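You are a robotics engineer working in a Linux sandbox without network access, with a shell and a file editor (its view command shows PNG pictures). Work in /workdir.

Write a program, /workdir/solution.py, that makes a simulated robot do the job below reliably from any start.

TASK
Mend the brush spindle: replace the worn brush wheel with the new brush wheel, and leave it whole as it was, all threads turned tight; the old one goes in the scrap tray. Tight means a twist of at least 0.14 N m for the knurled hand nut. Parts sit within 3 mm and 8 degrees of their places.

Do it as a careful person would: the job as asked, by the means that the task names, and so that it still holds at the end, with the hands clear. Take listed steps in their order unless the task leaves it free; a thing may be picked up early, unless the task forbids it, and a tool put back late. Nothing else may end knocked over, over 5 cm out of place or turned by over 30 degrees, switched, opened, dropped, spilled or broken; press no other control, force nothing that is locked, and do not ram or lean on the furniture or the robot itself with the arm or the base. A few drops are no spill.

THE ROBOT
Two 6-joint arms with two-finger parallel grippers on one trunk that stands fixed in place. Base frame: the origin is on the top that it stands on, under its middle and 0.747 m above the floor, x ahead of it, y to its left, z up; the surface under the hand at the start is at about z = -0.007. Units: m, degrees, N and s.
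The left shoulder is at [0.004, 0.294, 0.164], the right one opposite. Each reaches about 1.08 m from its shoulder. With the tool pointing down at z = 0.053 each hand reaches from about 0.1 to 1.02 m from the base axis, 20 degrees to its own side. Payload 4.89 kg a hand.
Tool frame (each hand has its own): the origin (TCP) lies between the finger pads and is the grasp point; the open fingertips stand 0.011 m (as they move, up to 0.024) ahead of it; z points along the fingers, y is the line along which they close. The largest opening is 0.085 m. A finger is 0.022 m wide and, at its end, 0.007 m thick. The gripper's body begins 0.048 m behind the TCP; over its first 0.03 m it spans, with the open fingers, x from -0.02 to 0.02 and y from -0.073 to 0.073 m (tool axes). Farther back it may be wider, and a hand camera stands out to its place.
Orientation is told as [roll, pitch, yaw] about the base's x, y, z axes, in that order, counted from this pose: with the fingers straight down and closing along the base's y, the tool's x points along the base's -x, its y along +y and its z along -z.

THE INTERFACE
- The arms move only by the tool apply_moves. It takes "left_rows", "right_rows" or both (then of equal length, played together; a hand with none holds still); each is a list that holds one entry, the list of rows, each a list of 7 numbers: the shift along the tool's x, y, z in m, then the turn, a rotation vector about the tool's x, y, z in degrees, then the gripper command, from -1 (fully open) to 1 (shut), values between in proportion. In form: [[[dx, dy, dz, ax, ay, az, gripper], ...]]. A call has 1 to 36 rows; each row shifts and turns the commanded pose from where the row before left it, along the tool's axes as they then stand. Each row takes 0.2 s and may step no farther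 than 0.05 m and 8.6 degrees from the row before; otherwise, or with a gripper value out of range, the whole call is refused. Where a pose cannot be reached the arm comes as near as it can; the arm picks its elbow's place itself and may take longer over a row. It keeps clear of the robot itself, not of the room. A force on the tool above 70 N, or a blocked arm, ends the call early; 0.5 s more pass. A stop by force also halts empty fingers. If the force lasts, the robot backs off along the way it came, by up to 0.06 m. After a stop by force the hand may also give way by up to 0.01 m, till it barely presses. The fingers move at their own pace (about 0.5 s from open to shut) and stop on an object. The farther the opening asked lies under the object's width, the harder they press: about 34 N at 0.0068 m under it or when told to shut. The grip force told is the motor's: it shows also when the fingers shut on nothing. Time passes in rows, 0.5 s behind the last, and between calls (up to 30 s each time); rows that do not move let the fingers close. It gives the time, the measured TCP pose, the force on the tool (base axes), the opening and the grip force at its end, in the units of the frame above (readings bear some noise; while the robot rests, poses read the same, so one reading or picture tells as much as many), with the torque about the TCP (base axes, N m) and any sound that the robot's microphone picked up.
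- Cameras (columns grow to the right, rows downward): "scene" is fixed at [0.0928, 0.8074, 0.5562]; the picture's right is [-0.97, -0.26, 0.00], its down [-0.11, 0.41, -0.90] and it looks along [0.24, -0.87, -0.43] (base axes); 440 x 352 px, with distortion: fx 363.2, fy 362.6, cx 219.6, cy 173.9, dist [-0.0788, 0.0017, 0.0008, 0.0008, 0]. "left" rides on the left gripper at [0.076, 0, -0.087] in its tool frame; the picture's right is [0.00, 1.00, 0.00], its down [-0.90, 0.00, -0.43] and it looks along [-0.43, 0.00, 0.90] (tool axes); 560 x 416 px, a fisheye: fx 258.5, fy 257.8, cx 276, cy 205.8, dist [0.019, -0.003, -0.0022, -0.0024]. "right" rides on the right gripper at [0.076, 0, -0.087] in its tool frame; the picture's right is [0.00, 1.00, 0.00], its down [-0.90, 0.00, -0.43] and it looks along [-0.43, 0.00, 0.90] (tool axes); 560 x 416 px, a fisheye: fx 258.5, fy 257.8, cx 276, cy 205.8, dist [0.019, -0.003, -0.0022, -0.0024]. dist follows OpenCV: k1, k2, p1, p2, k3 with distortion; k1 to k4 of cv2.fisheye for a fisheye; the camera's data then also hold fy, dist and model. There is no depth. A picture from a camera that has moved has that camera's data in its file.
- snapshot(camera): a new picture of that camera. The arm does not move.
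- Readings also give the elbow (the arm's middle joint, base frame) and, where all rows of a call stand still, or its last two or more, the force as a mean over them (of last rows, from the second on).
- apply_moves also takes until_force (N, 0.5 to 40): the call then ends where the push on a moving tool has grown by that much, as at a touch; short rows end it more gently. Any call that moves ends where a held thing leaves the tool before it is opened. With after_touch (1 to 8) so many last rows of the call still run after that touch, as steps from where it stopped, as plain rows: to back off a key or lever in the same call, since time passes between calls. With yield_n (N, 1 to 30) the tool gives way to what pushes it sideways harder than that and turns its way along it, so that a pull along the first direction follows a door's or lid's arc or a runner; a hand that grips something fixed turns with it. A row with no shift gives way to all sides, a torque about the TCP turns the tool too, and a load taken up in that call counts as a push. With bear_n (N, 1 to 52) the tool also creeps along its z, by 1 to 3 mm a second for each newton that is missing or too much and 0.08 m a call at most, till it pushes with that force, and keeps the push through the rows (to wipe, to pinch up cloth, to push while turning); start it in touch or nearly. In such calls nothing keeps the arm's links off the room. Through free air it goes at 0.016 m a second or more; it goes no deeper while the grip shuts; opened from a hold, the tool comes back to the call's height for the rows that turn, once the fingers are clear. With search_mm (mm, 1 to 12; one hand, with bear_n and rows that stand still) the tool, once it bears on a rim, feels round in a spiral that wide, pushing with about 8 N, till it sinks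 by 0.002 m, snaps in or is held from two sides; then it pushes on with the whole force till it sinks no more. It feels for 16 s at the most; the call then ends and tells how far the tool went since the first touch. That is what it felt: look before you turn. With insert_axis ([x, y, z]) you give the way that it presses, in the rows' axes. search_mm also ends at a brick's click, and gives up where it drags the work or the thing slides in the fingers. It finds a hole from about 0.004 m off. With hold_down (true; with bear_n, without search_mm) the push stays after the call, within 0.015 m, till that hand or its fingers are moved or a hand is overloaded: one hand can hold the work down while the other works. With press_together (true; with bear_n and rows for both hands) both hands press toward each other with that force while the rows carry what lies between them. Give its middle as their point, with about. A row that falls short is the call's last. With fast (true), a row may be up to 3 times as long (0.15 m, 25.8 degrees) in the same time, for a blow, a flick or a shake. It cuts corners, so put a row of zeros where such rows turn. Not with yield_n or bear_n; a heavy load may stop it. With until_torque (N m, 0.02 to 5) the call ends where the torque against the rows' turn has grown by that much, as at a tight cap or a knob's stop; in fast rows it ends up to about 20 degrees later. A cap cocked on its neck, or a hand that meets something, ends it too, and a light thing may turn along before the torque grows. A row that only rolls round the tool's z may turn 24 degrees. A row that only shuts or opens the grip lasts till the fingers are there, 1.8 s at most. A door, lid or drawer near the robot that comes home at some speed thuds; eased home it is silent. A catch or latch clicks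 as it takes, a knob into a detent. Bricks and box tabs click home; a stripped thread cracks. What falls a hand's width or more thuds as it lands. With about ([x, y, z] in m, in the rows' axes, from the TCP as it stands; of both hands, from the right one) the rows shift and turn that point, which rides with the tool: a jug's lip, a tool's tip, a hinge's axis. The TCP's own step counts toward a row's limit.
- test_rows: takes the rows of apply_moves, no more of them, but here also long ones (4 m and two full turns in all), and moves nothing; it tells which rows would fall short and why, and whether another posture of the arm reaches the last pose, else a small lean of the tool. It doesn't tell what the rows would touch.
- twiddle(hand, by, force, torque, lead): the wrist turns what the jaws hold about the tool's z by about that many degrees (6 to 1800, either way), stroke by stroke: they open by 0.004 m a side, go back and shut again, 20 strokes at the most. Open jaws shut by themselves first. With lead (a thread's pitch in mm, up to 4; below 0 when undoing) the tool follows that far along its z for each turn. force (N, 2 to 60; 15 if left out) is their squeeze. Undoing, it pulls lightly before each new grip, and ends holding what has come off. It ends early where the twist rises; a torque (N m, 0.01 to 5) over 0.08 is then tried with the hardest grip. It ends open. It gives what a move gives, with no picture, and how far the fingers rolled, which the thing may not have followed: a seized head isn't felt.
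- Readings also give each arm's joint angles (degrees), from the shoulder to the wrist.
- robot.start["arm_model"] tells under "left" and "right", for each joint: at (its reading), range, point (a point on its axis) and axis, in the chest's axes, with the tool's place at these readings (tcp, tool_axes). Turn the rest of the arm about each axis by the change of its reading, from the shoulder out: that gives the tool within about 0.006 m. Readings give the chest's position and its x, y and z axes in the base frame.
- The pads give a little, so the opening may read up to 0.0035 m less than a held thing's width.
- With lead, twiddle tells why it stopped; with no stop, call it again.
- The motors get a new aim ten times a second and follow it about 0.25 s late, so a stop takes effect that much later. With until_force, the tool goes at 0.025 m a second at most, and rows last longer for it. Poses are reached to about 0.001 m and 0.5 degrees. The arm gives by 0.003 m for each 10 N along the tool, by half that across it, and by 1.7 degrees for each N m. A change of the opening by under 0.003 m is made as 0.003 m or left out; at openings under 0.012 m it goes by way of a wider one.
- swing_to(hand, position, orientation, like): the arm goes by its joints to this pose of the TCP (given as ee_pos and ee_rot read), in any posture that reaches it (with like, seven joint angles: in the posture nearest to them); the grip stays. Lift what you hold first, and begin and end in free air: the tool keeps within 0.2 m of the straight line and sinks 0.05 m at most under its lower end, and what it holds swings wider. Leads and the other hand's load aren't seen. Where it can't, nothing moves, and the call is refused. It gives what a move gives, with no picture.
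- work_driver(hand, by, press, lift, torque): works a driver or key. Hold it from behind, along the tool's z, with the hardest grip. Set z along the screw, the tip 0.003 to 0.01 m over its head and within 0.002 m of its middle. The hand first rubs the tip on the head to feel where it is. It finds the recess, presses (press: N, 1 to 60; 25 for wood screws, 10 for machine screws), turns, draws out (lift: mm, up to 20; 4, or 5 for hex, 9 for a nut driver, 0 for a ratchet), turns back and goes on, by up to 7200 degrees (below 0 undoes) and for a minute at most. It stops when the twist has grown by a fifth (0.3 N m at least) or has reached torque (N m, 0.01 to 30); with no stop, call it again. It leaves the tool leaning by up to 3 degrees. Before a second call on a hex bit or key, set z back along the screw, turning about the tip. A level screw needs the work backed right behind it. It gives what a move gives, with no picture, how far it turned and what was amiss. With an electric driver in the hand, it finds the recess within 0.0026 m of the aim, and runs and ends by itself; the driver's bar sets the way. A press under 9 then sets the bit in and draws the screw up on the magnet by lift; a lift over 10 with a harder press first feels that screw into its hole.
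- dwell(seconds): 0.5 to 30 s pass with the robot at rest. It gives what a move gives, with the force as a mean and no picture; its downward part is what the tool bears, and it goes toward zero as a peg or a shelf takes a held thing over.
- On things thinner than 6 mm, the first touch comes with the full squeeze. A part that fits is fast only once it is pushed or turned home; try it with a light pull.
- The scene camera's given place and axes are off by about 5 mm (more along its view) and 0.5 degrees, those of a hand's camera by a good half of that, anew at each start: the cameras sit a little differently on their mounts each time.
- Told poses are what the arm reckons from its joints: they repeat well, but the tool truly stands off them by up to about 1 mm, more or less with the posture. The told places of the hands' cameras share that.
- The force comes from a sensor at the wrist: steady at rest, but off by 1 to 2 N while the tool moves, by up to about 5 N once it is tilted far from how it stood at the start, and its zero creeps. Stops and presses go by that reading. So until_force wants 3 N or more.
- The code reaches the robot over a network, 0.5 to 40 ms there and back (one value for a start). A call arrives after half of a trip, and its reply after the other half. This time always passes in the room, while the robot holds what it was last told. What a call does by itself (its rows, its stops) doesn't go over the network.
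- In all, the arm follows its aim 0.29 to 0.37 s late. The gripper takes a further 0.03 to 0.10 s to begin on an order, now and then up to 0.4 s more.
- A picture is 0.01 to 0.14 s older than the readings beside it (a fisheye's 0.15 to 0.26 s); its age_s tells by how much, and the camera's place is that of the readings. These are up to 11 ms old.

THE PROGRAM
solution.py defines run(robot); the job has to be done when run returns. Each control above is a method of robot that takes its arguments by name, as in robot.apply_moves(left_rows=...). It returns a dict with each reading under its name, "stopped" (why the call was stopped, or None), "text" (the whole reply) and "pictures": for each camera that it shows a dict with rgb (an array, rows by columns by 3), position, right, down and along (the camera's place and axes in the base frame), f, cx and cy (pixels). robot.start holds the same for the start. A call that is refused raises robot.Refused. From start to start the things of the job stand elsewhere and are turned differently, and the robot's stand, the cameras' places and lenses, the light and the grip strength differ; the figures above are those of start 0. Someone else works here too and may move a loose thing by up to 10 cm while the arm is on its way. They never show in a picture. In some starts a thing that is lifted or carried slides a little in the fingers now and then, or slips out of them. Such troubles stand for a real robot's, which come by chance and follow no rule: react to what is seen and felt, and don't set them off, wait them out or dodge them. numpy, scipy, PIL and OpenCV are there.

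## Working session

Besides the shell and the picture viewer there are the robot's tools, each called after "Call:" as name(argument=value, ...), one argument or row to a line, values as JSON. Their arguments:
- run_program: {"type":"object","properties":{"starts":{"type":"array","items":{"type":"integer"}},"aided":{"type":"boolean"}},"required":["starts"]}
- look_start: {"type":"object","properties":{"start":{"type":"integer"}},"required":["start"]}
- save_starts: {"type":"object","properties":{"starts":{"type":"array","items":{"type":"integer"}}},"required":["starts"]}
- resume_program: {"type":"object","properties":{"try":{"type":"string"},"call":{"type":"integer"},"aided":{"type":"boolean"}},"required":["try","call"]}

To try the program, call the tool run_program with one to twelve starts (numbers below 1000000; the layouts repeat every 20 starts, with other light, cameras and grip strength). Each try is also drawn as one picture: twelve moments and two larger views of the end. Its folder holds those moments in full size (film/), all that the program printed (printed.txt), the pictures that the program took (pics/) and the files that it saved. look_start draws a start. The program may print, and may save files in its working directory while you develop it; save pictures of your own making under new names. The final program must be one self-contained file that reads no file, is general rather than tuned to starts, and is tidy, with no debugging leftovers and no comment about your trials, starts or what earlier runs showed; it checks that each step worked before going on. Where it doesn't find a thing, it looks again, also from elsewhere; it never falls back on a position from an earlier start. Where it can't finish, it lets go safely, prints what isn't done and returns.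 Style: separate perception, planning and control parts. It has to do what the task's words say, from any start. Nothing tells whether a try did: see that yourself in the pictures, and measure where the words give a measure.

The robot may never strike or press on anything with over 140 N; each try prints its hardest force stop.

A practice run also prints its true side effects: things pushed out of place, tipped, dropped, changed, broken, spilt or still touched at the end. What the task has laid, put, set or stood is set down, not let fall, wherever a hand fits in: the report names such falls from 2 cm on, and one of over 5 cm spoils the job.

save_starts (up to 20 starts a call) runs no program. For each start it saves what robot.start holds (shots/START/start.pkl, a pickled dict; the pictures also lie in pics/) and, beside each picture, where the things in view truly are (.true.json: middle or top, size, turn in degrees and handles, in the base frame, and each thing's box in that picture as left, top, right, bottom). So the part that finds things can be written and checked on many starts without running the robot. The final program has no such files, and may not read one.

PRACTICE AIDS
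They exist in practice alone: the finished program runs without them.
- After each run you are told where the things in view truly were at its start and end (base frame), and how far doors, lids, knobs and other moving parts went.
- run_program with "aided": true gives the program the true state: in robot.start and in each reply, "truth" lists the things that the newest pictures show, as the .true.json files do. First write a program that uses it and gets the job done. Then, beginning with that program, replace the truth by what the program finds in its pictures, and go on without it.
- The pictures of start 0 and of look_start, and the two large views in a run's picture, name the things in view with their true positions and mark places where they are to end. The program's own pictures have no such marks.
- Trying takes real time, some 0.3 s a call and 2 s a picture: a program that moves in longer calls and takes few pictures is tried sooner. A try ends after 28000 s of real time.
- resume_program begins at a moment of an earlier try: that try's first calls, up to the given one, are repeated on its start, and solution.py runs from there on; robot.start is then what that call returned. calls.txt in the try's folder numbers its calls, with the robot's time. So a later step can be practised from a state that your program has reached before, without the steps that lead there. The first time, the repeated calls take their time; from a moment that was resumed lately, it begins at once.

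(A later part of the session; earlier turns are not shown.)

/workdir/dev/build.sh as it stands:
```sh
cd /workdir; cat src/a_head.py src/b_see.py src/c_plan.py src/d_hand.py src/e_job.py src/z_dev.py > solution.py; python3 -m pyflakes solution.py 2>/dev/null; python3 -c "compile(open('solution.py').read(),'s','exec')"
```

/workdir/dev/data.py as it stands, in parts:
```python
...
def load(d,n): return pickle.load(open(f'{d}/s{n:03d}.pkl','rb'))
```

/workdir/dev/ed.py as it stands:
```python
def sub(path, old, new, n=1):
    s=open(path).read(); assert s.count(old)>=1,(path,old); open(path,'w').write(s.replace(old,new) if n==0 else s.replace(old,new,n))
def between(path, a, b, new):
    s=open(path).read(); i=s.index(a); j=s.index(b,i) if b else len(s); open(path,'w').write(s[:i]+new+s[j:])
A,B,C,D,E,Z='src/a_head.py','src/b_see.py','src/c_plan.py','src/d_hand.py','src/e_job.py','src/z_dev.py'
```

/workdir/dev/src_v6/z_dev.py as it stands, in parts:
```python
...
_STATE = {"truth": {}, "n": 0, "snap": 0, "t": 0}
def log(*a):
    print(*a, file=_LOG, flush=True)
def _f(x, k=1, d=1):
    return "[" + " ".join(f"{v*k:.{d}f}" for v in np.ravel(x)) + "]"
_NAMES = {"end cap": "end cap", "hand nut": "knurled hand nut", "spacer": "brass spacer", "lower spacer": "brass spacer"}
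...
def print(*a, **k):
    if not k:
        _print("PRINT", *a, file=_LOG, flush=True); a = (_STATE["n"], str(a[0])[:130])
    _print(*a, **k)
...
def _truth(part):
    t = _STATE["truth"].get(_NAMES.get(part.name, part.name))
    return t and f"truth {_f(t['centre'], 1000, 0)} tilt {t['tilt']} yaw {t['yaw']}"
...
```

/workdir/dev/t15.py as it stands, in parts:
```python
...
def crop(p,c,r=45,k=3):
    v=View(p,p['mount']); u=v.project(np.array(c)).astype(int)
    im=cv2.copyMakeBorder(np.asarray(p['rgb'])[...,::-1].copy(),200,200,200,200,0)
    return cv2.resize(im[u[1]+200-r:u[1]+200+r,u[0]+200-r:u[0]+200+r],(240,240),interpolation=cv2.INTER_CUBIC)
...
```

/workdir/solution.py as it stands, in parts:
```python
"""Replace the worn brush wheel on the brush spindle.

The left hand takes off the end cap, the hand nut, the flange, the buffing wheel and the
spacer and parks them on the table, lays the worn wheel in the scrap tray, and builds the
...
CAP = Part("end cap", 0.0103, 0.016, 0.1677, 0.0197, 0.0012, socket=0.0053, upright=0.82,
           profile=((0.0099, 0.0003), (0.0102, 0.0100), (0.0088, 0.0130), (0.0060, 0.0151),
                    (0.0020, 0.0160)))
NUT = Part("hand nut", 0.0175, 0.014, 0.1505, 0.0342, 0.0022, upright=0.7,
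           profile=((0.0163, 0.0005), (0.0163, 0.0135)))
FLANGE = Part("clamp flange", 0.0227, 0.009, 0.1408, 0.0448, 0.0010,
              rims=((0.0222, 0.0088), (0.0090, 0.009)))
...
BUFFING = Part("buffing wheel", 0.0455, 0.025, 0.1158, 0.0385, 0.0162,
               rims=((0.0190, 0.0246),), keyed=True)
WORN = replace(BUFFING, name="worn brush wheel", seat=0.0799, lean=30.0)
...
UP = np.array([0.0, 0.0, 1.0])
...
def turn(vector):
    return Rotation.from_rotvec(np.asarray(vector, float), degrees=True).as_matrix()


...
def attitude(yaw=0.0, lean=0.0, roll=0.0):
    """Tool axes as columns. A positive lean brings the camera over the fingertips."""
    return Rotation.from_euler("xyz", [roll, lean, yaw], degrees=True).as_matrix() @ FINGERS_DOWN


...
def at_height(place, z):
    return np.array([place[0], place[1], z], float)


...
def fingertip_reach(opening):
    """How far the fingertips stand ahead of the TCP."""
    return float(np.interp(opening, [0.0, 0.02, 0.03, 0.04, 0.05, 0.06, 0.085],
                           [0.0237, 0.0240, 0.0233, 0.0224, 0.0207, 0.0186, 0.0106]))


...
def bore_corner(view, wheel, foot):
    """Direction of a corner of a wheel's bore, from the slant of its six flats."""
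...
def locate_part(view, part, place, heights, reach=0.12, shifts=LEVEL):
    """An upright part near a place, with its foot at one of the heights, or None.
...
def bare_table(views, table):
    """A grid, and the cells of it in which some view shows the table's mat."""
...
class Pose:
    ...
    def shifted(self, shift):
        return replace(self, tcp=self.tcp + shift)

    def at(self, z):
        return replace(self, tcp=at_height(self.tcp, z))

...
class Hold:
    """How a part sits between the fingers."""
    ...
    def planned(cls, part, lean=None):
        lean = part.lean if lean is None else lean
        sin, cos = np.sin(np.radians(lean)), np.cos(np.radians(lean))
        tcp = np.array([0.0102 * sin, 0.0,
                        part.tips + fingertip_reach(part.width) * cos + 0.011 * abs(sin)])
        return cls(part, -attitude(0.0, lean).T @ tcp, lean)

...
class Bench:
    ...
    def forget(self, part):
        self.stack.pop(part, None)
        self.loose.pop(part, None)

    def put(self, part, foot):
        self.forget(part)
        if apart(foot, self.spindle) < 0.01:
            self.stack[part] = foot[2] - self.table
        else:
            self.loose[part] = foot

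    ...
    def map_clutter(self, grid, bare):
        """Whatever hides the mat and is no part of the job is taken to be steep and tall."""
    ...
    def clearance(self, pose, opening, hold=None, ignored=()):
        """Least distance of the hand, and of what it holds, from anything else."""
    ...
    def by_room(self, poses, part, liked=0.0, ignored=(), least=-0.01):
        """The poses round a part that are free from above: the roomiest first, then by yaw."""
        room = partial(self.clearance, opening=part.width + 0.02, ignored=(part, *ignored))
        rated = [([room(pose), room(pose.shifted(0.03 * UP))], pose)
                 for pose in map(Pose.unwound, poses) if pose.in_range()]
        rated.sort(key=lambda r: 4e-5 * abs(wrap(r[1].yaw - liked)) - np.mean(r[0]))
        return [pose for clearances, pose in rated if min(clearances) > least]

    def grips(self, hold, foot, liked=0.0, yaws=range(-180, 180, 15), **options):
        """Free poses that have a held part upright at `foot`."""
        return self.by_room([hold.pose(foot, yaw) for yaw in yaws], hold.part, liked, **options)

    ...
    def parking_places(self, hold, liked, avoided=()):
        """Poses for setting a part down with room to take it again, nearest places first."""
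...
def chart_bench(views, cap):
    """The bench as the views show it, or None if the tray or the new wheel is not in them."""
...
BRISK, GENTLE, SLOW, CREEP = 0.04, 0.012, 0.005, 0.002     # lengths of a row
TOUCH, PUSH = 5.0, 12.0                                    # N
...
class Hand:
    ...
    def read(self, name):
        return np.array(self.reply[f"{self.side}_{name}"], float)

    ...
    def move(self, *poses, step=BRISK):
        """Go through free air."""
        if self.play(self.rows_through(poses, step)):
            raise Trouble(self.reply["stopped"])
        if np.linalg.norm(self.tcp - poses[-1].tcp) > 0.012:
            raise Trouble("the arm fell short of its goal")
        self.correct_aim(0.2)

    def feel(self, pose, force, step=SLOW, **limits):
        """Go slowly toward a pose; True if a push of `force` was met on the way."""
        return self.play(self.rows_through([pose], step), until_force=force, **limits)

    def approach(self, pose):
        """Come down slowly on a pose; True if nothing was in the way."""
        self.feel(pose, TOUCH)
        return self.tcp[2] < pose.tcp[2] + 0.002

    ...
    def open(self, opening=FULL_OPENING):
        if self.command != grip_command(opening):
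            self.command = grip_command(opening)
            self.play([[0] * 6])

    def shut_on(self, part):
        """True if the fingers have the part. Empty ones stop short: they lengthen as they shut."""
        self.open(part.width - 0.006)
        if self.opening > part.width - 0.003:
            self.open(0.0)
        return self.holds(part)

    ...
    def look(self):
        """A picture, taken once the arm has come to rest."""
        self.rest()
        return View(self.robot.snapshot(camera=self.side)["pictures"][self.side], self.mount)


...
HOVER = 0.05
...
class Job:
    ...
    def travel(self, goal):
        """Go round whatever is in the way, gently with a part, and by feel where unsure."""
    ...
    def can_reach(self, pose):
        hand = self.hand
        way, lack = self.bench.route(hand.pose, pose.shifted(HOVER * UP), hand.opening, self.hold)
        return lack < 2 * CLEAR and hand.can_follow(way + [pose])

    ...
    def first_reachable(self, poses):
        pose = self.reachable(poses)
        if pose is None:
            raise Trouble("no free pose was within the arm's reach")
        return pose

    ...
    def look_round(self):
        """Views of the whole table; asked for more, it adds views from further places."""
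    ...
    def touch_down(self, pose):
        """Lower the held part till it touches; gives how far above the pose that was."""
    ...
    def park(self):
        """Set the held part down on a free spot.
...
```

View /workdir/dev/flip0.png

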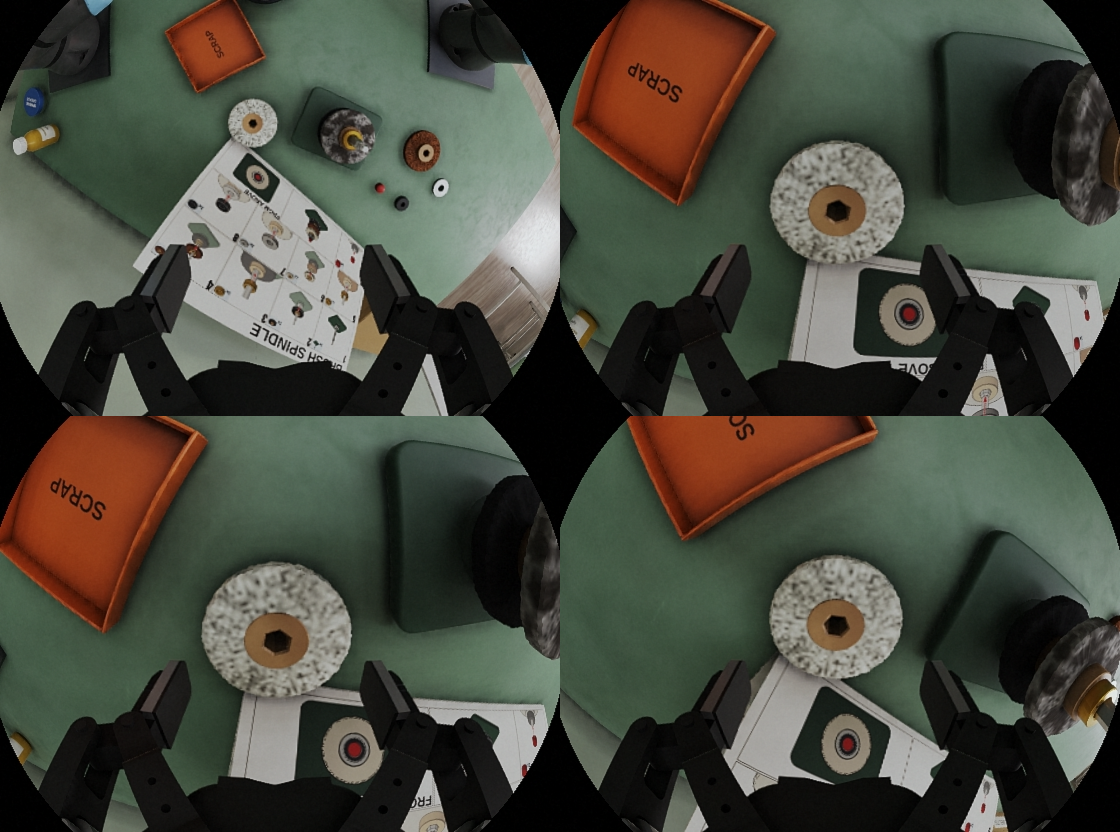

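```bash
cd /workdir && cat > dev/z_flip0.py <<'EOF'

def _tr(name="buffing wheel"):
    return _STATE["truth"].get(name)
def _run(robot):
    job = Job(robot); hand = job.hand
    views = next(job.look_round())
    w = _tr("worn brush wheel")["centre"]
    spindle = np.array(w) - (WORN.seat + 0.0125) * UP
    bench = job.bench = chart_bench(views, spindle + CAP.seat * UP)
    for part in (CAP, NUT, FLANGE, BUFFING):
        t = _tr(_NAMES.get(part.name, part.name))
        bench.put(part, at_height(t["centre"], bench.table))
    bench.map_clutter(*bare_table(views, bench.table))
    def show(tag):
        hand.look(); print(tag, round(hand.opening, 4), _truth(BUFFING))
    def rim(lean):
        sin, cos = np.sin(np.radians(lean)), np.cos(np.radians(lean))
        tcp = np.array([0.012 + 0.011 * (sin + cos), 0, 0.003 + 0.011 * (sin + cos)])
        return Hold(BUFFING, -attitude(0, lean).T @ tcp, lean)
    wide = replace(BUFFING, width=0.065)
    for lean in (0.0, 55.0):
        foot = at_height(_tr()["centre"], bench.table)
        hold = rim(lean)
        poses = bench.by_room([hold.pose(foot, y) for y in range(0, 360, 15)], wide, ignored=[BUFFING], least=-0.03)
        print(lean, [(round(p.yaw), round(bench.clearance(p, 0.085, ignored=[BUFFING]), 3)) for p in poses[:8]])
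        pose = job.first_reachable(poses)
        back = pose.shifted(turn(pose.yaw * UP) @ (0.015, 0, 0))
        job.travel(back.shifted(HOVER * UP))
        print("down", hand.approach(back)); show("beside")
        print("touch", hand.feel(pose, TOUCH, CREEP)); show("in")
        hand.open(0.076); show("shut")
        hand.feel(pose.shifted(0.05 * UP), PUSH); show("lifted")
        if hand.opening < 0.078:
            return
        job.hold = hold; bench.forget(BUFFING)
        if lean == 0:
            job.park(); show("parked")
        else:
            hand.move(hand.pose.shifted(0.1 * UP), step=GENTLE)
            for l in (20, -20, -60):
                hand.move(replace(hand.pose, lean=l)); show(f"lean {l}")
            hand.feel(hand.pose.at(bench.table + 0.055), 4.0); show("down"); print(hand.tcp[2] - bench.table)
            hand.open(); show("open")
            hand.move(hand.pose.shifted(0.08 * UP)); hand.move(replace(hand.pose, lean=0)); show("end")
EOF
sh dev/build.sh; cat dev/z_flip0.py >> solution.py
```

```text
(no output)
```

Call:
resume_program(
  try="045_start106",
  call=178,
  aided=true,
)

```text
start 106: the program ran to its end; ended at 298 s after 26 calls; force stops 0; side effects: none; picture: runs/048_start106/film.png
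truly, at the start (base frame, m): spindle stand middle [0.295, 0.135, 0.08], turned -112.0 degrees; black brush wheel middle [0.295, 0.135, 0.049], turned -112.0 degrees; new brush wheel middle [0.328, 0.328, 0.005], turned -162.0 degrees; buffing wheel middle [0.295, 0.135, 0.12], turned -112.0 degrees; clamp flange middle [0.295, 0.135, 0.137], turned -112.0 degrees; knurled hand nut middle [0.295, 0.135, 0.15], turned -112.0 degrees; end cap middle [0.295, 0.135, 0.168], turned -112.0 degrees; worn brush wheel middle [0.295, 0.135, 0.084], turned -112.0 degrees; scrap tray inside top [0.13, -0.092, -0.004], turned -155.0 degrees; leaflet middle [0.519, 0.03, 0.125], turned -133.0 degrees
truly, at the end (base frame, m): 
10 0.0
15 down
17 beside
18 touch
20 in
23 shut
26 lifted
26 robot 297.8 s, real 27 s, calls 26
```

```bash
cd /workdir && cut -c1-260 runs/048_start106/log.txt | tail -30; cat > dev/snaps.py <<'EOF'
import sys, pickle, numpy as np
from PIL import Image
run, *ids = sys.argv[1:]
ims=[Image.fromarray(np.asarray(pickle.load(open(f'runs/{run}/s{int(i):03d}.pkl','rb'))['rgb'],np.uint8)) for i in ids]
n=2 if len(ims)<=4 else 3
W=Image.new('RGB',(560*n,416*((len(ims)+n-1)//n)))
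for i,m in enumerate(ims): W.paste(m,((i%n)*560,(i//n)*416))
W.save('dev/snaps.png')
EOF
python dev/snaps.py 048_start106 3 4 5 6
```

```text
7 SNAP 1 look_round>look
8 t271.1 look_round>move [300.1 19.3 399.3] [0.2 0.1 0.0] F [-0.5 0.1 -0.4] Tz 0.02 op 0.0847 0.1   
9 t272.1 look_round>look>rest [300.2 19.8 399.5] [0.0 0.1 0.0] F [-0.3 0.1 -0.3] Tz 0.02 op 0.0847 0.1   
10 SNAP 2 look_round>look
PRINT 0.0 [(-30, np.float64(0.015)), (-15, np.float64(0.012)), (-150, np.float64(0.006)), (-165, np.float64(0.005)), (0, np.float64(0.002)), (90, np.float64(0.004)), (-45, np.float64(0.002)), (-180, np.float64(0.003))]
REACH 3 0.0
11 TEST every row is in reach
ROUTE 3 0.0
12 t275.5 travel>move [317.1 -42.3 262.1] [0.1 0.1 -30.1] F [-0.5 -0.1 -0.2] Tz 0.01 op 0.0847 0.1   
13 t283.3 travel>approach>feel [316.9 -41.7 85.9] [0.1 0.1 -30.0] F [-0.5 0.0 -0.1] Tz 0.02 op 0.0847 0.1   
14 t285.1 travel>approach>feel [316.3 -41.5 56.8] [0.1 0.1 -30.0] F [-0.2 -0.4 -0.1] Tz 0.02 op 0.0847 0.1   
15 t287.8 approach>feel [316.8 -41.8 6.7] [0.1 0.1 -30.0] F [-0.4 0.3 -0.4] Tz 0.02 op 0.0847 0.1   
PRINT down True
16 t288.8 show>look>rest [316.8 -41.9 6.9] [0.1 0.1 -30.0] F [-0.5 0.2 -0.4] Tz 0.02 op 0.0847 0.1   
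17 SNAP 3 show>look
PRINT beside 0.0847 truth [284 -23 5] tilt 180 yaw 171.0
18 t291.1 feel [303.5 -34.3 6.5] [0.1 0.1 -30.0] F [-0.4 -0.2 -0.3] Tz 0.03 op 0.0853 0.1   
PRINT touch False
19 t292.1 show>look>rest [303.6 -34.3 6.5] [0.1 0.1 -30.0] F [-0.4 -0.3 -0.4] Tz 0.03 op 0.0847 0.9   
20 SNAP 4 show>look
PRINT in 0.0847 truth [281 -21 5] tilt 180 yaw 170.0
21 t293.1 open [303.6 -34.3 6.7] [0.0 0.1 -30.0] F [-0.4 -0.2 0.6] Tz 0.01 op 0.0748 0.3 STOP stopped in row 1 (left hand): the held thing left the tool; the commanded pose is now the measured one  
22 t294.1 show>look>rest [303.6 -34.3 6.7] [0.1 0.1 -30.0] F [-0.5 0.1 0.5] Tz 0.03 op 0.0748 0.2   
23 SNAP 5 show>look
PRINT shut 0.0748 None
24 t296.8 feel [303.0 -34.3 56.6] [0.1 0.0 -30.0] F [-0.4 -0.3 -0.1] Tz 0.0 op 0.0748 0.1   
25 t297.8 show>look>rest [303.0 -34.3 56.5] [0.1 0.1 -30.0] F [-0.5 -0.2 -0.3] Tz 0.01 op 0.0748 0.0   
26 SNAP 6 show>look
PRINT lifted 0.0748 None
PRINT robot 297.8 s, real 27 s, calls 26
```

View /workdir/dev/snaps.png

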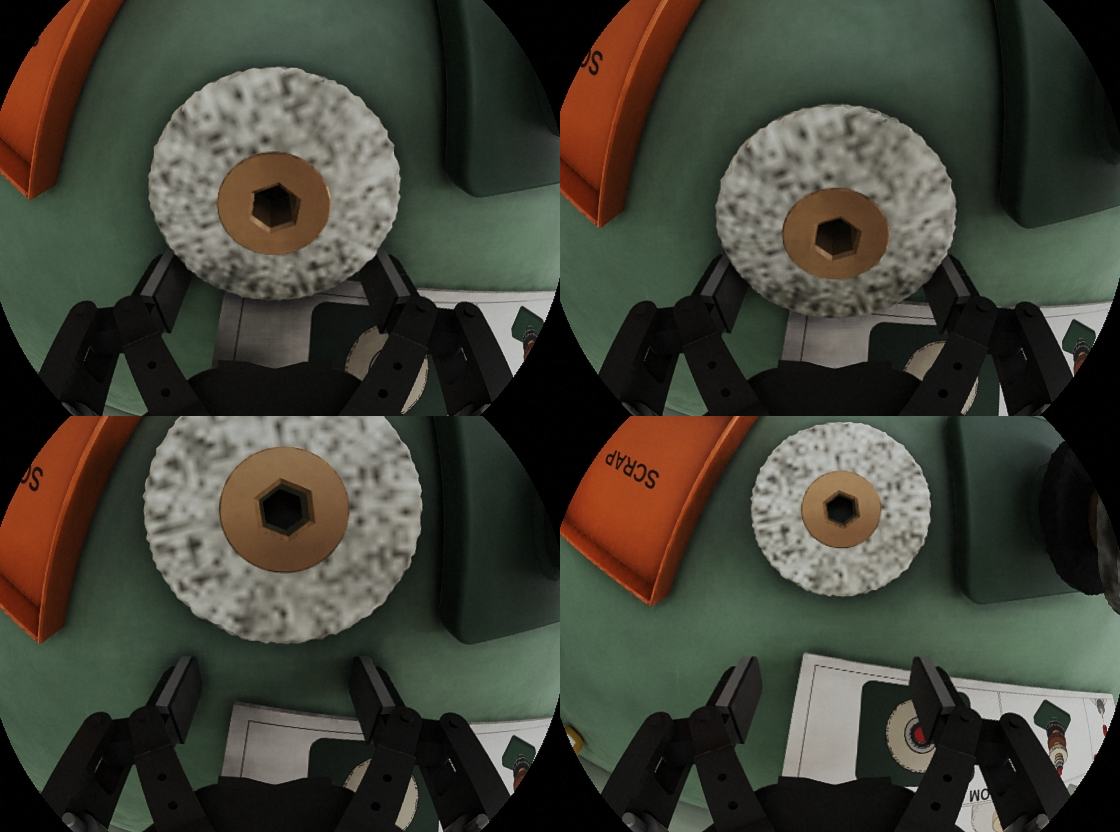

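```bash
cd /workdir && cat > dev/z_flip0.py <<'EOF'

def _tr(name="buffing wheel"):
    return _STATE["truth"].get(name)
def _run(robot):
    job = Job(robot); hand = job.hand
    views = next(job.look_round())
    w = _tr("worn brush wheel")["centre"]
    spindle = np.array(w) - (WORN.seat + 0.0125) * UP
    bench = job.bench = chart_bench(views, spindle + CAP.seat * UP)
    for part in (CAP, NUT, FLANGE, BUFFING):
        t = _tr(_NAMES.get(part.name, part.name))
        bench.put(part, at_height(t["centre"], bench.table))
    bench.map_clutter(*bare_table(views, bench.table))
    def show(tag):
        hand.look(); log("SHOW", tag, round(hand.opening, 4), _truth(BUFFING))
    def bore(lean, side):
        sin, cos = np.sin(np.radians(lean)), np.cos(np.radians(lean))
        top = np.array([np.sign(lean) * (0.0048 * cos - 0.011), side * 0.0269, fingertip_reach(0.037) - 0.0048 * abs(sin)])
        return Hold(BUFFING, top - attitude(0, lean)[2] * 0.025, lean)
    for leans in ((30.0, -30.0), (55.0,)):
        foot = at_height(_tr()["centre"], bench.table)
        job.travel(job.first_reachable(bench.grips(Hold.planned(BUFFING), foot)).shifted(0.03 * UP))
        view = hand.look()
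        corner = bore_corner(view, BUFFING, locate_part(view, BUFFING, foot, [bench.table]).foot)
        holds = [bore(l, s) for l in leans for s in (1, -1)]
        cands = [(bench.clearance(p, 0.045, ignored=[BUFFING]), p, h) for h in holds for p in bench.grips(h, foot, yaws=corner + np.arange(0, 360, 60))]
        cands.sort(key=lambda c: -c[0])
        log([(round(c, 3), round(p.yaw), p.lean) for c, p, h in cands])
        _, pose, hold = next(c for c in cands if job.can_reach(c[1]))
        hand.open(0.044)
        job.travel(pose.shifted(0.03 * UP)); show("above")
        log("touch", hand.feel(pose.shifted(-0.006 * UP), 3.5, CREEP), _f(hand.tcp - pose.tcp, 1000)); show("in")
        hand.move(hand.pose.shifted(0.002 * UP))
        ok = hand.shut_on(BUFFING); show(f"shut {ok}")
        hand.feel(pose.shifted(0.05 * UP), PUSH); show("lifted")
        if hand.opening < 0.034:
            return
        job.hold = hold; bench.forget(BUFFING)
        if pose.lean < 55:
            job.touch_down(job.first_reachable(bench.parking_places(hold, hand.pose.yaw))); job.hold = None
            hand.open(0.043); hand.move(hand.pose.shifted(0.05 * UP)); hand.open(); show("parked")
            bench.put(BUFFING, at_height(_tr()["centre"], bench.table))
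        else:
            hand.move(hand.pose.shifted(0.1 * UP), step=GENTLE)
            for l in (0, -55):
                hand.move(replace(hand.pose, lean=l)); show(f"lean {l}")
            hand.feel(hand.pose.at(bench.table + 0.045), 4.0); show("down"); print(hand.tcp[2] - bench.table)
            hand.open(0.043); show("open"); job.hold = None
            hand.move(hand.pose.shifted(turn(hand.pose.yaw * UP) @ (-0.08, 0, 0)), step=SLOW); show("back")
            hand.move(hand.pose.shifted(0.08 * UP)); hand.move(replace(hand.pose, lean=-20)); hand.open(); show("end")
EOF
sh dev/build.sh; cat dev/z_flip0.py >> solution.py
```

```text
(no output)
```

Call:
resume_program(
  try="045_start106",
  call=178,
  aided=true,
)

```text
start 106: the program ran to its end; ended at 295 s after 29 calls; force stops 0; side effects: none; picture: runs/049_start106/film.png
truly, at the start (base frame, m): spindle stand middle [0.295, 0.135, 0.08], turned -112.0 degrees; black brush wheel middle [0.295, 0.135, 0.049], turned -112.0 degrees; new brush wheel middle [0.328, 0.328, 0.005], turned -162.0 degrees; buffing wheel middle [0.295, 0.135, 0.12], turned -112.0 degrees; clamp flange middle [0.295, 0.135, 0.137], turned -112.0 degrees; knurled hand nut middle [0.295, 0.135, 0.15], turned -112.0 degrees; end cap middle [0.295, 0.135, 0.168], turned -112.0 degrees; worn brush wheel middle [0.295, 0.135, 0.084], turned -112.0 degrees; scrap tray inside top [0.13, -0.092, -0.004], turned -155.0 degrees; leaflet middle [0.519, 0.03, 0.125], turned -133.0 degrees
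truly, at the end (base frame, m): spindle stand middle [0.295, 0.135, 0.08], turned -112.0 degrees; black brush wheel middle [0.295, 0.136, 0.049], turned -112.0 degrees; new brush wheel middle [0.328, 0.328, 0.005], turned -162.0 degrees; brass spacer middle [0.295, 0.135, 0.103], turned -112.0 degrees; buffing wheel middle [0.281, -0.025, 0.005], turned 166.0 degrees; clamp flange middle [0.41, 0.4, -0.003], turned -112.0 degrees; knurled hand nut middle [0.45, 0.3, -0.001], turned -14.0 degrees; end cap middle [0.414, 0.24, 0.0], turned -113.0 degrees; worn brush wheel middle [0.295, 0.135, 0.085], turned -112.0 degrees; scrap tray inside top [0.13, -0.092, -0.004], turned -155.0 degrees; scrap tray middle [0.13, -0.092, 0.003], turned -155.0 degrees; leaflet middle [0.519, 0.029, 0.125], turned -132.0 degrees
29 robot 295.4 s, real 26 s, calls 29
```

```bash
cd /workdir && grep -v "SNAP\|>rest" runs/049_start106/log.txt | cut -c1-230 | tail -70
```

```text
1 t262.3 look_round>open [299.9 19.7 399.4] [0.0 -0.1 0.0] F [-0.2 -0.1 -0.4] Tz 0.02 op 0.0847 0.1   
2 t265.1 look_round>move [360.2 359.8 440.7] [-0.3 -0.1 0.0] F [-0.2 -0.3 -0.5] Tz 0.02 op 0.0847 0.0   
5 t268.0 look_round>move [329.7 180.2 439.8] [0.3 0.1 0.1] F [0.0 0.2 -0.3] Tz 0.01 op 0.0847 0.1   
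8 t270.9 look_round>move [300.2 19.2 399.7] [0.2 0.1 0.0] F [-0.2 0.1 -0.1] Tz 0.01 op 0.0847 0.0   
REACH 3 0.0
11 TEST every row is in reach
ROUTE 3 0.0
12 t276.1 travel>move [284.1 -23.4 61.9] [-0.2 0.1 -14.8] F [-0.6 -0.1 0.0] Tz 0.03 op 0.0847 0.0   
[(np.float64(0.026), -101, 30.0), (np.float64(0.026), 79, -30.0), (np.float64(0.019), 79, 30.0), (np.float64(0.009), -41, -30.0), (np.float64(0.005), 19, 30.0), (np.float64(0.005), -161, -30.0), (np.float64(0.003), -41, -30.0)]
REACH 3 0.0
15 TEST every row is in reach
16 t278.4 open [284.0 -23.2 62.1] [-0.2 0.0 -14.8] F [-0.5 0.0 0.0] Tz 0.02 op 0.0445 0.0   
ROUTE 3 0.0
17 t281.8 travel>move [256.9 -21.8 69.0] [-0.1 30.2 -101.0] F [0.5 -1.2 -0.2] Tz 0.05 op 0.0445 0.1   
SHOW above 0.0445 truth [284 -23 5] tilt 180 yaw 171.0
20 t287.4 feel [256.8 -22.6 34.9] [-0.1 30.2 -100.9] F [0.4 -1.2 0.3] Tz 0.05 op 0.0445 0.1 STOP stopped in row 19 (left hand): the force on the tool changed by as much as was asked; the commanded pose now lies on the row's lin  
touch True [0.0 -0.7 -3.7]
SHOW in 0.0445 truth [283 -23 5] tilt 180 yaw 171.0
23 t289.3 move [256.8 -22.8 36.9] [-0.1 30.1 -100.9] F [0.4 -1.0 0.0] Tz 0.05 op 0.0445 0.1   
24 t290.5 shut_on>open [256.6 -23.0 38.6] [0.2 30.2 -100.8] F [0.8 -0.7 3.2] Tz 0.02 op 0.0323 1.2   
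SHOW shut False 0.0323 truth [281 -24 7] tilt 171 yaw 167.0
27 t294.4 feel [256.1 -22.8 89.4] [-0.1 30.1 -100.9] F [0.4 -1.2 -0.7] Tz 0.03 op 0.0323 0.0   
SHOW lifted 0.0323 truth [281 -25 5] tilt 180 yaw 166.0
PRINT robot 295.4 s, real 26 s, calls 29
```

```bash
cd /workdir && python dev/snaps.py 049_start106 4 5 6 7; python -c "
from PIL import Image
m=Image.open('dev/snaps.png'); W=Image.new('RGB',(1400,700))
W.paste(m.crop((560+140,100,560+440,400)).resize((700,700),Image.LANCZOS),(0,0)); W.paste(m.crop((140,516,440,816)).resize((700,700),Image.LANCZOS),(700,0)); W.save('dev/snaps.png')"
```

```text
(no output)
```

View /workdir/dev/snaps.png

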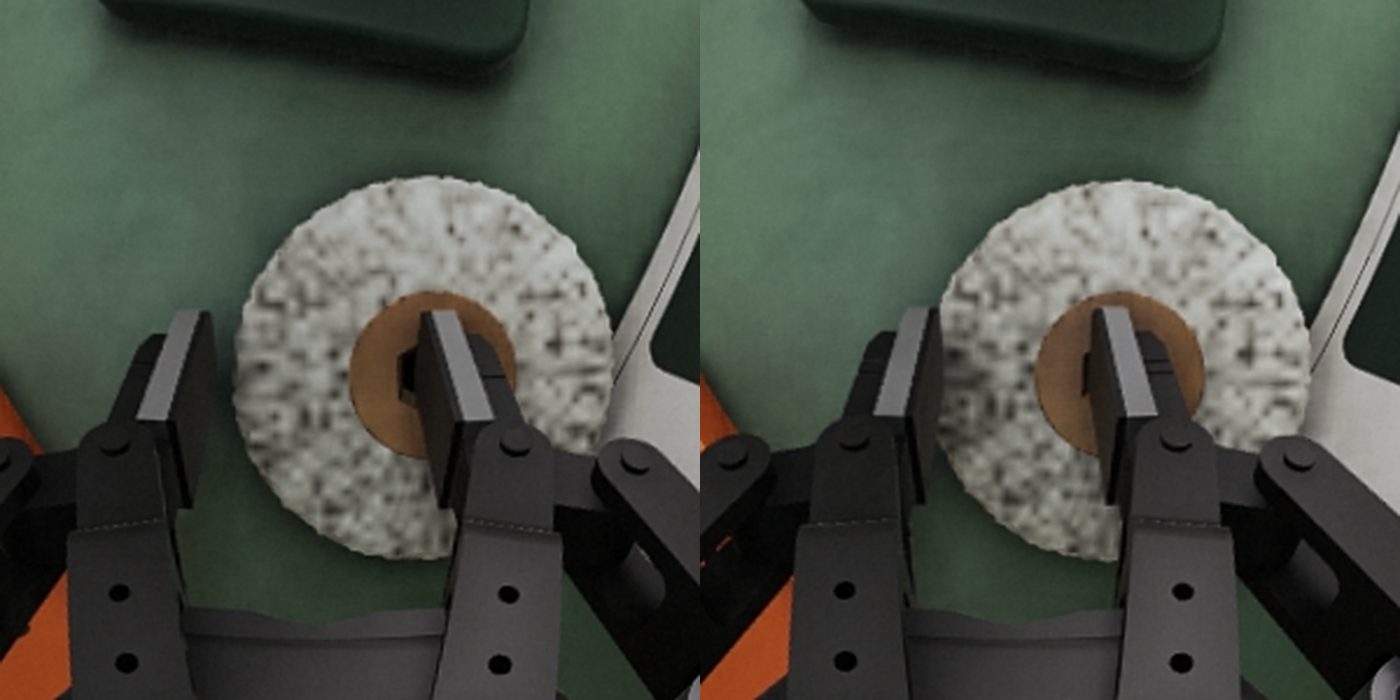

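```bash
cd /workdir && python - <<'EOF'
exec(open('dev/ed.py').read())
P='dev/z_flip0.py'
sub(P,"    for leans in ((30.0, -30.0), (55.0,)):\n","    leans = (40.0, -30.0)\n    for rise in (0.0037, 0.0045, 0.003, 0.0037, 0.0045, 0.003):\n        hand.open()\n")
sub(P,"hand.move(hand.pose.shifted(0.002 * UP))","hand.move(pose.at(hand.tcp[2] + rise))")
sub(P,"""        if hand.opening < 0.034:
            return""","""        if hand.opening < 0.0335:
            continue""")
sub(P,"""            bench.put(BUFFING, at_height(_tr()["centre"], bench.table))""","""            bench.put(BUFFING, at_height(_tr()["centre"], bench.table)); leans = (55.0,)""")
sub(P,"""show("end")""","""show("end"); return""")
EOF
sh dev/build.sh; cat dev/z_flip0.py >> solution.py
```

```text
(no output)
```

Call:
resume_program(
  try="045_start106",
  call=178,
  aided=true,
)

```text
start 106: the program ran to its end; ended at 320 s after 48 calls; force stops 0; side effects: bs leaflet is still touched; picture: runs/050_start106/film.png
truly, at the start (base frame, m): spindle stand middle [0.295, 0.135, 0.08], turned -112.0 degrees; black brush wheel middle [0.295, 0.135, 0.049], turned -112.0 degrees; new brush wheel middle [0.328, 0.328, 0.005], turned -162.0 degrees; buffing wheel middle [0.295, 0.135, 0.12], turned -112.0 degrees; clamp flange middle [0.295, 0.135, 0.137], turned -112.0 degrees; knurled hand nut middle [0.295, 0.135, 0.15], turned -112.0 degrees; end cap middle [0.295, 0.135, 0.168], turned -112.0 degrees; worn brush wheel middle [0.295, 0.135, 0.084], turned -112.0 degrees; scrap tray inside top [0.13, -0.092, -0.004], turned -155.0 degrees; leaflet middle [0.519, 0.03, 0.125], turned -133.0 degrees
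truly, at the end (base frame, m): spindle stand middle [0.295, 0.135, 0.08], turned -112.0 degrees; black brush wheel middle [0.295, 0.136, 0.049], turned -112.0 degrees; new brush wheel middle [0.328, 0.328, 0.005], turned -162.0 degrees; brass spacer middle [0.295, 0.135, 0.103], turned -112.0 degrees; buffing wheel middle [0.23, -0.221, 0.005], turned -145.0 degrees; clamp flange middle [0.41, 0.4, -0.003], turned -112.0 degrees; knurled hand nut middle [0.45, 0.3, -0.001], turned -14.0 degrees; end cap middle [0.414, 0.24, 0.0], turned -113.0 degrees; worn brush wheel middle [0.295, 0.135, 0.085], turned -112.0 degrees; scrap tray inside top [0.13, -0.092, -0.004], turned -155.0 degrees; scrap tray middle [0.13, -0.092, 0.003], turned -155.0 degrees; leaflet middle [0.509, -0.037, 0.155], turned -128.0 degrees; bearing oil bottle middle [0.261, -0.527, 0.055], turned -125.0 degrees; bearing oil bottle cap middle [0.261, -0.527, 0.111], turned -125.0 degrees; spindle grease tin lid middle [0.168, -0.571, 0.015], turned -110.0 degrees
46 FAILED
48 robot 320.1 s, real 48 s, calls 48
```

```bash
cd /workdir && grep "SHOW\|^touch\|shut_on\|PRINT\|^\[" runs/050_start106/log.txt | cut -c1-200 | tail -70
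```

```text
[(np.float64(0.028), -101, 40.0), (np.float64(0.026), 79, -30.0), (np.float64(0.009), -41, -30.0), (np.float64(0.005), -161, -30.0), (np.float64(0.003), -41, -30.0)]
SHOW above 0.0445 truth [284 -23 5] tilt 180 yaw 171.0
touch True [0.1 0.6 -4.0]
SHOW in 0.0445 truth [283 -23 5] tilt 180 yaw 171.0
24 t291.0 shut_on>open [256.5 -24.2 37.5] [-0.2 40.2 -101.2] F [0.3 -1.4 0.1] Tz 0.03 op 0.0384 40.7   
25 t291.8 shut_on>open [256.5 -24.2 37.5] [-0.2 40.2 -101.2] F [0.3 -1.3 0.0] Tz 0.05 op 0.0384 40.6   
SHOW shut True 0.0384 truth [283 -23 5] tilt 180 yaw 171.0
SHOW lifted 0.0384 truth [283 -22 54] tilt 180 yaw 171.0
SHOW parked 0.0853 truth [230 -221 5] tilt 180 yaw -145.0
[(np.float64(0.008), -54, 55.0)]
PRINT FAILED Trouble('stopped in row 12 (left hand): the arm was blocked; the commanded pose is now the measured one')
PRINT robot 320.1 s, real 48 s, calls 48
```

```bash
cd /workdir && grep -v "SNAP\|>rest" runs/050_start106/log.txt | cut -c1-200 | tail -32 | grep -v "^ "; ls runs/050_start106/film
```

```text
34 t306.0 touch_down>feel [211.9 -241.1 37.1] [0.2 40.1 -56.1] F [0.2 -1.4 0.8] Tz -0.03 op 0.0384 40.5 STOP stopped in row 11 (left hand): the force on the tool changed by as much as was asked; the c
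NOTE set buffing wheel snap 7 [0.3 -0.3 -0.2] sup 0.00 vs truth [-18.1 -20.1 44.6] tilt 179 yaw -145.0
35 t307.1 open [211.9 -241.0 37.1] [-0.3 39.8 -56.4] F [0.2 -1.2 0.1] Tz -0.04 op 0.0432 0.0   
36 t308.1 move [211.7 -240.6 87.6] [-0.3 39.7 -56.4] F [0.0 -1.0 -0.4] Tz -0.05 op 0.0432 0.1   
37 t309.7 open [211.7 -240.6 87.6] [-0.2 39.9 -56.3] F [0.2 -1.0 -0.3] Tz -0.02 op 0.0853 0.1   
SHOW parked 0.0853 truth [230 -221 5] tilt 180 yaw -145.0
REACH 3 0.0
40 TEST every row is in reach
ROUTE 3 0.0
41 t313.5 travel>move [230.1 -221.0 60.9] [0.0 0.0 0.1] F [-0.4 0.2 -0.6] Tz 0.01 op 0.0853 0.1   
[(np.float64(0.008), -54, 55.0)]
REACH 3 0.0
44 TEST every row is in reach
45 t315.9 open [230.1 -220.9 61.1] [-0.1 0.0 0.0] F [-0.2 -0.1 -0.3] Tz 0.02 op 0.0445 0.1   
ROUTE 3 0.0
46 t319.0 travel>move [260.6 -217.4 77.2] [-0.8 53.1 -54.6] F [0.7 -1.7 -0.2] Tz -0.06 op 0.0445 0.1 STOP stopped in row 12 (left hand): the arm was blocked; the commanded pose is now the measured one
Traceback (most recent call last):
<run_path>.Trouble: stopped in row 12 (left hand): the arm was blocked; the commanded pose is now the measured one

PRINT FAILED Trouble('stopped in row 12 (left hand): the arm was blocked; the commanded pose is now the measured one')
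PRINT robot 320.1 s, real 48 s, calls 48
00_261s.png
01_261s.png
02_276s.png
03_276s.png
04_276s.png
05_291s.png
06_291s.png
07_307s.png
08_307s.png
09_307s.png
10_320s.png
11_320s.png
```

View /workdir/runs/050_start106/film.png

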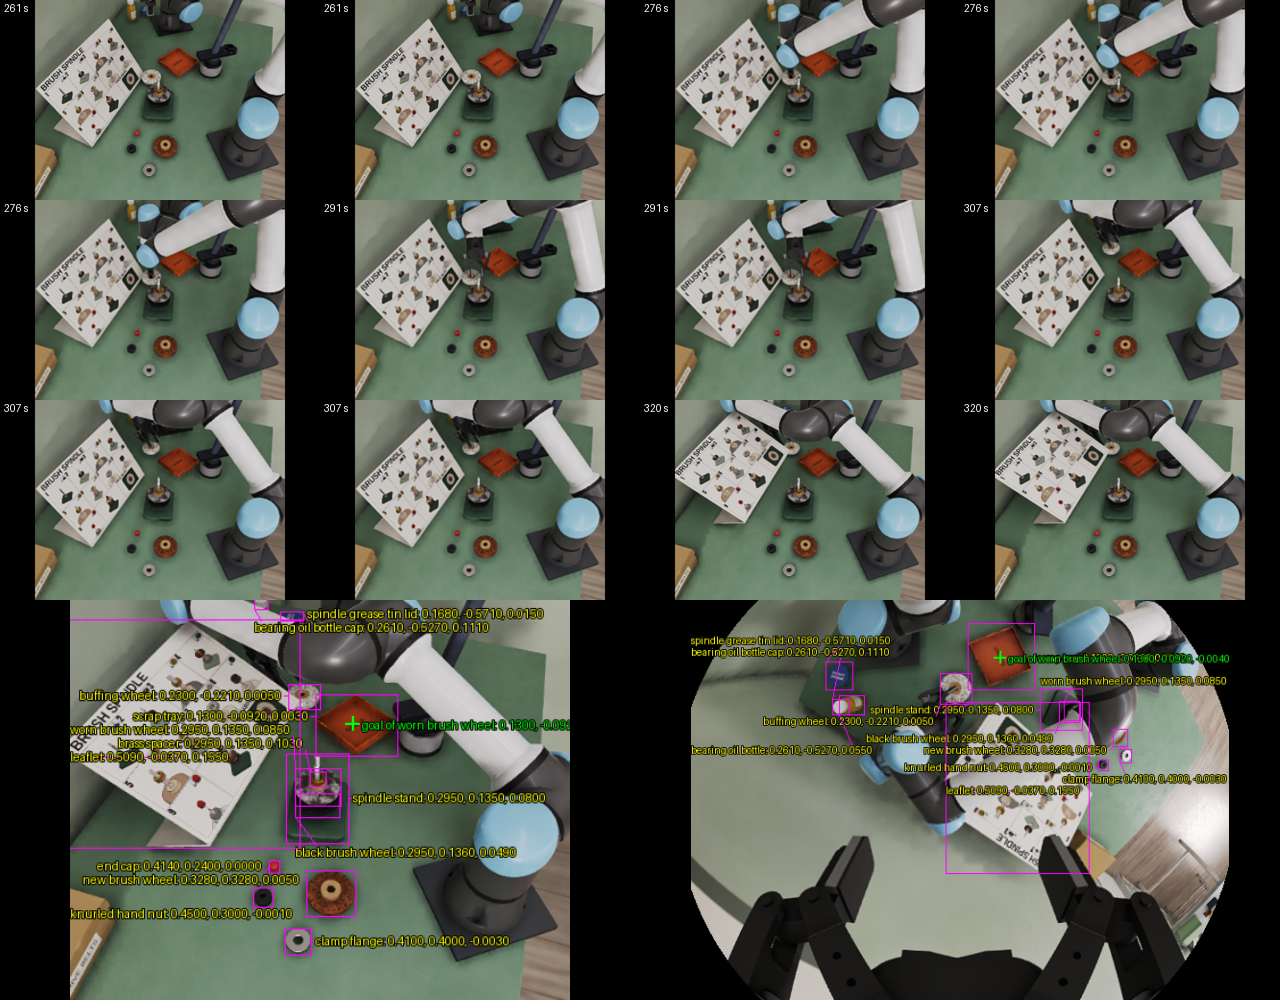

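```bash
cd /workdir && cat dev/parks.py; cat dev/lib2.py | head -40; ls -d runs/*/s000.pkl | awk -F/ '{print $2}' | tr '\n' ' '; python - <<'EOF'
import pickle,glob
s=pickle.load(open(sorted(glob.glob('/workdir/shots/*/start.pkl'))[0],'rb'))
import pprint; pprint.pprint(s['arm_model']['left'],width=200)
EOF
nproc
```

```text
import pickle,sys,glob,re
exec(open('src/a_head.py').read()+open('src/b_see.py').read()+open('src/c_plan.py').read())
for d in sorted(glob.glob('runs/029*')+glob.glob('runs/031_start7[89]')+glob.glob('runs/031_start8*')+glob.glob('runs/026_start4[2-5]')+['runs/033_start9']):
    A=[pickle.load(open(f,'rb')) for f in sorted(glob.glob(d+'/s*.pkl'))[:40]]
    L=next(t for p in A for t in p['truth'] or [] if t['name']=='leaflet')
    w,dp,h=L['size']; u,v=np.meshgrid(np.linspace(-.5,.5,40),np.linspace(-.5,.5,40))
    pts=np.array(L['centre'])+np.column_stack([u.ravel()*w,v.ravel()*dp,v.ravel()*h])@turn(L['yaw']*UP).T
    b=chart_bench([View(p,A[12]['mount']) for p in A[:3]],A[12]['spindle']+CAP.seat*UP); out=[]; gaps=[]; far=[]; ways=[]
    for part in (CAP,NUT,FLANGE,BUFFING,SPACER,WORN):
        hold=Hold.planned(part); b.forget(part); pose=next(b.parking_places(hold,0.0),None)
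        if pose is None: out.append('NONE '+part.name); continue
        f=hold.foot_at(pose); b.put(part,f); far.append(b.far_out(f)); ways.append(apart(f,b.spindle))
        gaps.append(min((cdist(q[:,:3],pts).min(axis=1)-q[:,3]).min() for z in np.arange(0,.2,.02) for q in [pose.shifted(z*UP).balls(.085 if z>.04 else .06)]))
    print(d[14:],'way',*[round(100*x) for x in ways[2:]],'far',*[round(100*float(x)) for x in far[2:]],'leaf',round(1000*min(gaps)),*out)
import numpy as np, pickle, cv2, time
from scipy.spatial.transform import Rotation as Rot
DOWN=np.diag([-1.,1.,-1.])
def rmat(rpy): return Rot.from_euler('xyz',rpy,degrees=True).as_matrix()@DOWN
def gcmd(w): return float(np.clip(1-2*w/0.085,-1,1))
def truth(r): return {x['name']:x for x in r['truth']}
T0=time.time()
class Arm:
    def __init__(s,robot,side):
        s.r=robot; s.side=side; s.last=robot.start; s.g=gcmd(robot.start[side+'_opening']); s.n=0; s.watch=None
        if robot.start[side+'_gripper_force']>5: s.g=1.
        s.sync()
    def sync(s): s.cp=s.p; s.cR=s.R
    @property
    def p(s): return np.array(s.last[s.side+'_ee_pos'])
    @property
    def rpy(s): return np.array(s.last[s.side+'_ee_rot'])
    @property
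    def R(s): return rmat(s.rpy)
    @property
    def F(s): return np.array(s.last.get(s.side+'_mean force',s.last[s.side+'_wrist_force']))
    @property
    def op(s): return s.last[s.side+'_opening']
    def show(s,tag=''):
        L=s.last;k=s.side
        w=''
        if s.watch and 'truth' in L and s.watch in truth(L):
            t=truth(L)[s.watch]; w=f"| rel {np.round((np.array(t['centre'])-s.p)*1000,1)} y{t['yaw']} t{t['tilt']}"
        print(f"{tag:9s} t{L['time']} p",np.round(s.p*1000,1),'r',L[k+'_ee_rot'],'e',np.round((s.p-s.cp)*1000,1),'F',np.round(s.F,1),'Tz',L[k+'_ft_torque'][2],'op',L[k+'_opening'],L[k+'_gripper_force'],(L['stopped'] or '')[:70],{a:b for a,b in L.items() if not a.startswith(('left','right','chest','stopped')) and a not in('text','pictures','truth','time','arm_model')} or '',w)
    def rows(s,rows,tag='',**kw):
        for i in range(0,len(rows),36):
            part=[list(map(float,x)) for x in rows[i:i+36]]
            s.last=s.r.apply_moves(**{s.side+'_rows':[part]},**kw)
            path=[(s.cp,s.cR)]
            for x in part:
                p,R=path[-1]
                for f in np.linspace(0,1,41)[1:]: path.append((p+R@np.array(x[:3])*f,R@Rot.from_rotvec(np.array(x[3:6])*f,degrees=True).as_matrix()))
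            if s.last['stopped']:
                s.cp,s.cR=min(path,key=lambda q:np.sum((q[0]-s.p)**2)+0.001*np.sum((q[1]-s.R)**2)); break
            s.cp,s.cR=path[-1]
010_start1 010_start11 011_start10 011_start12 011_start15 011_start17 011_start2 011_start3 011_start4 011_start5 011_start6 011_start7 011_start8 011_start9 022_start15 022_start2 022_start5 023_start15 023_start2 023_start5 023_start9 025_start20 025_start21 025_start23 025_start24 025_start26 025_start27 025_start28 025_start30 025_start31 025_start32 025_start33 025_start34 026_start27 026_start35 026_start36 026_start37 026_start38 026_start39 026_start40 026_start41 026_start42 026_start43 026_start44 026_start45 027_start35 027_start36 027_start37 027_start38 027_start39 027_start41 028_start35 028_start37 028_start38 028_start40 028_start41 028_start42 029_start46 029_start47 029_start48 029_start49 029_start50 029_start51 029_start52 029_start53 029_start54 029_start55 029_start56 029_start57 031_start70 031_start71 031_start72 031_start73 031_start74 031_start75 031_start76 031_start77 031_start78 031_start79 031_start80 031_start81 032_start1 032_start10 032_start13 032_start16 032_start6 033_start1 033_start10 033_start6 033_start9 034_start14 034_start2 034_start9 035_start14 035_start2 035_start9 036_start12 036_start15 036_start18 037_start12 037_start15 037_start18 037_start4 037_start7 037_start9 038_start10 038_start18 038_start2 038_start7 040_start82 040_start83 040_start84 040_start85 040_start86 040_start87 040_start88 040_start89 040_start90 040_start91 041_start1 041_start13 041_start16 041_start7 041_start9 046_start105 046_start106 048_start106 049_start106 050_start106 {'at': [24.07, 2.14, 0.01, 80.0, 82.13, 89.95, 24.11],
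 'axis': [[0.0, 0.0, -1.0], [0.4078, 0.9131, 0.0], [0.0, 0.0, 0.0], [0.4078, 0.9131, 0.0], [-0.4078, -0.9131, 0.0], [0.9131, -0.4078, -0.0002], [0.0005, 0.0007, 1.0]],
 'point': [[0.06, 0.42, 0.0], [0.0037, 0.294, 0.0], [0.0037, 0.294, 0.0], [0.0717, 0.4071, 0.4247], [0.4262, 0.2488, 0.4783], [0.3744, 0.1328, 0.4783], [0.4657, 0.092, 0.3783]],
 'range': [[-170.0, 170.0], [-95.0, 112.0], [0.0, 0.0], [2.0, 164.0], [-66.0, 273.0], [-170.0, 170.0], [-175.0, 175.0]],
 'slides': [False, False, False, False, False, False, False],
 'tcp': [0.4656, 0.0919, 0.2363],
 'tool_axes': [[-1.0, -0.0008, 0.0005], [-0.0008, 1.0, -0.0007], [-0.0005, -0.0007, -1.0]]}
2
```

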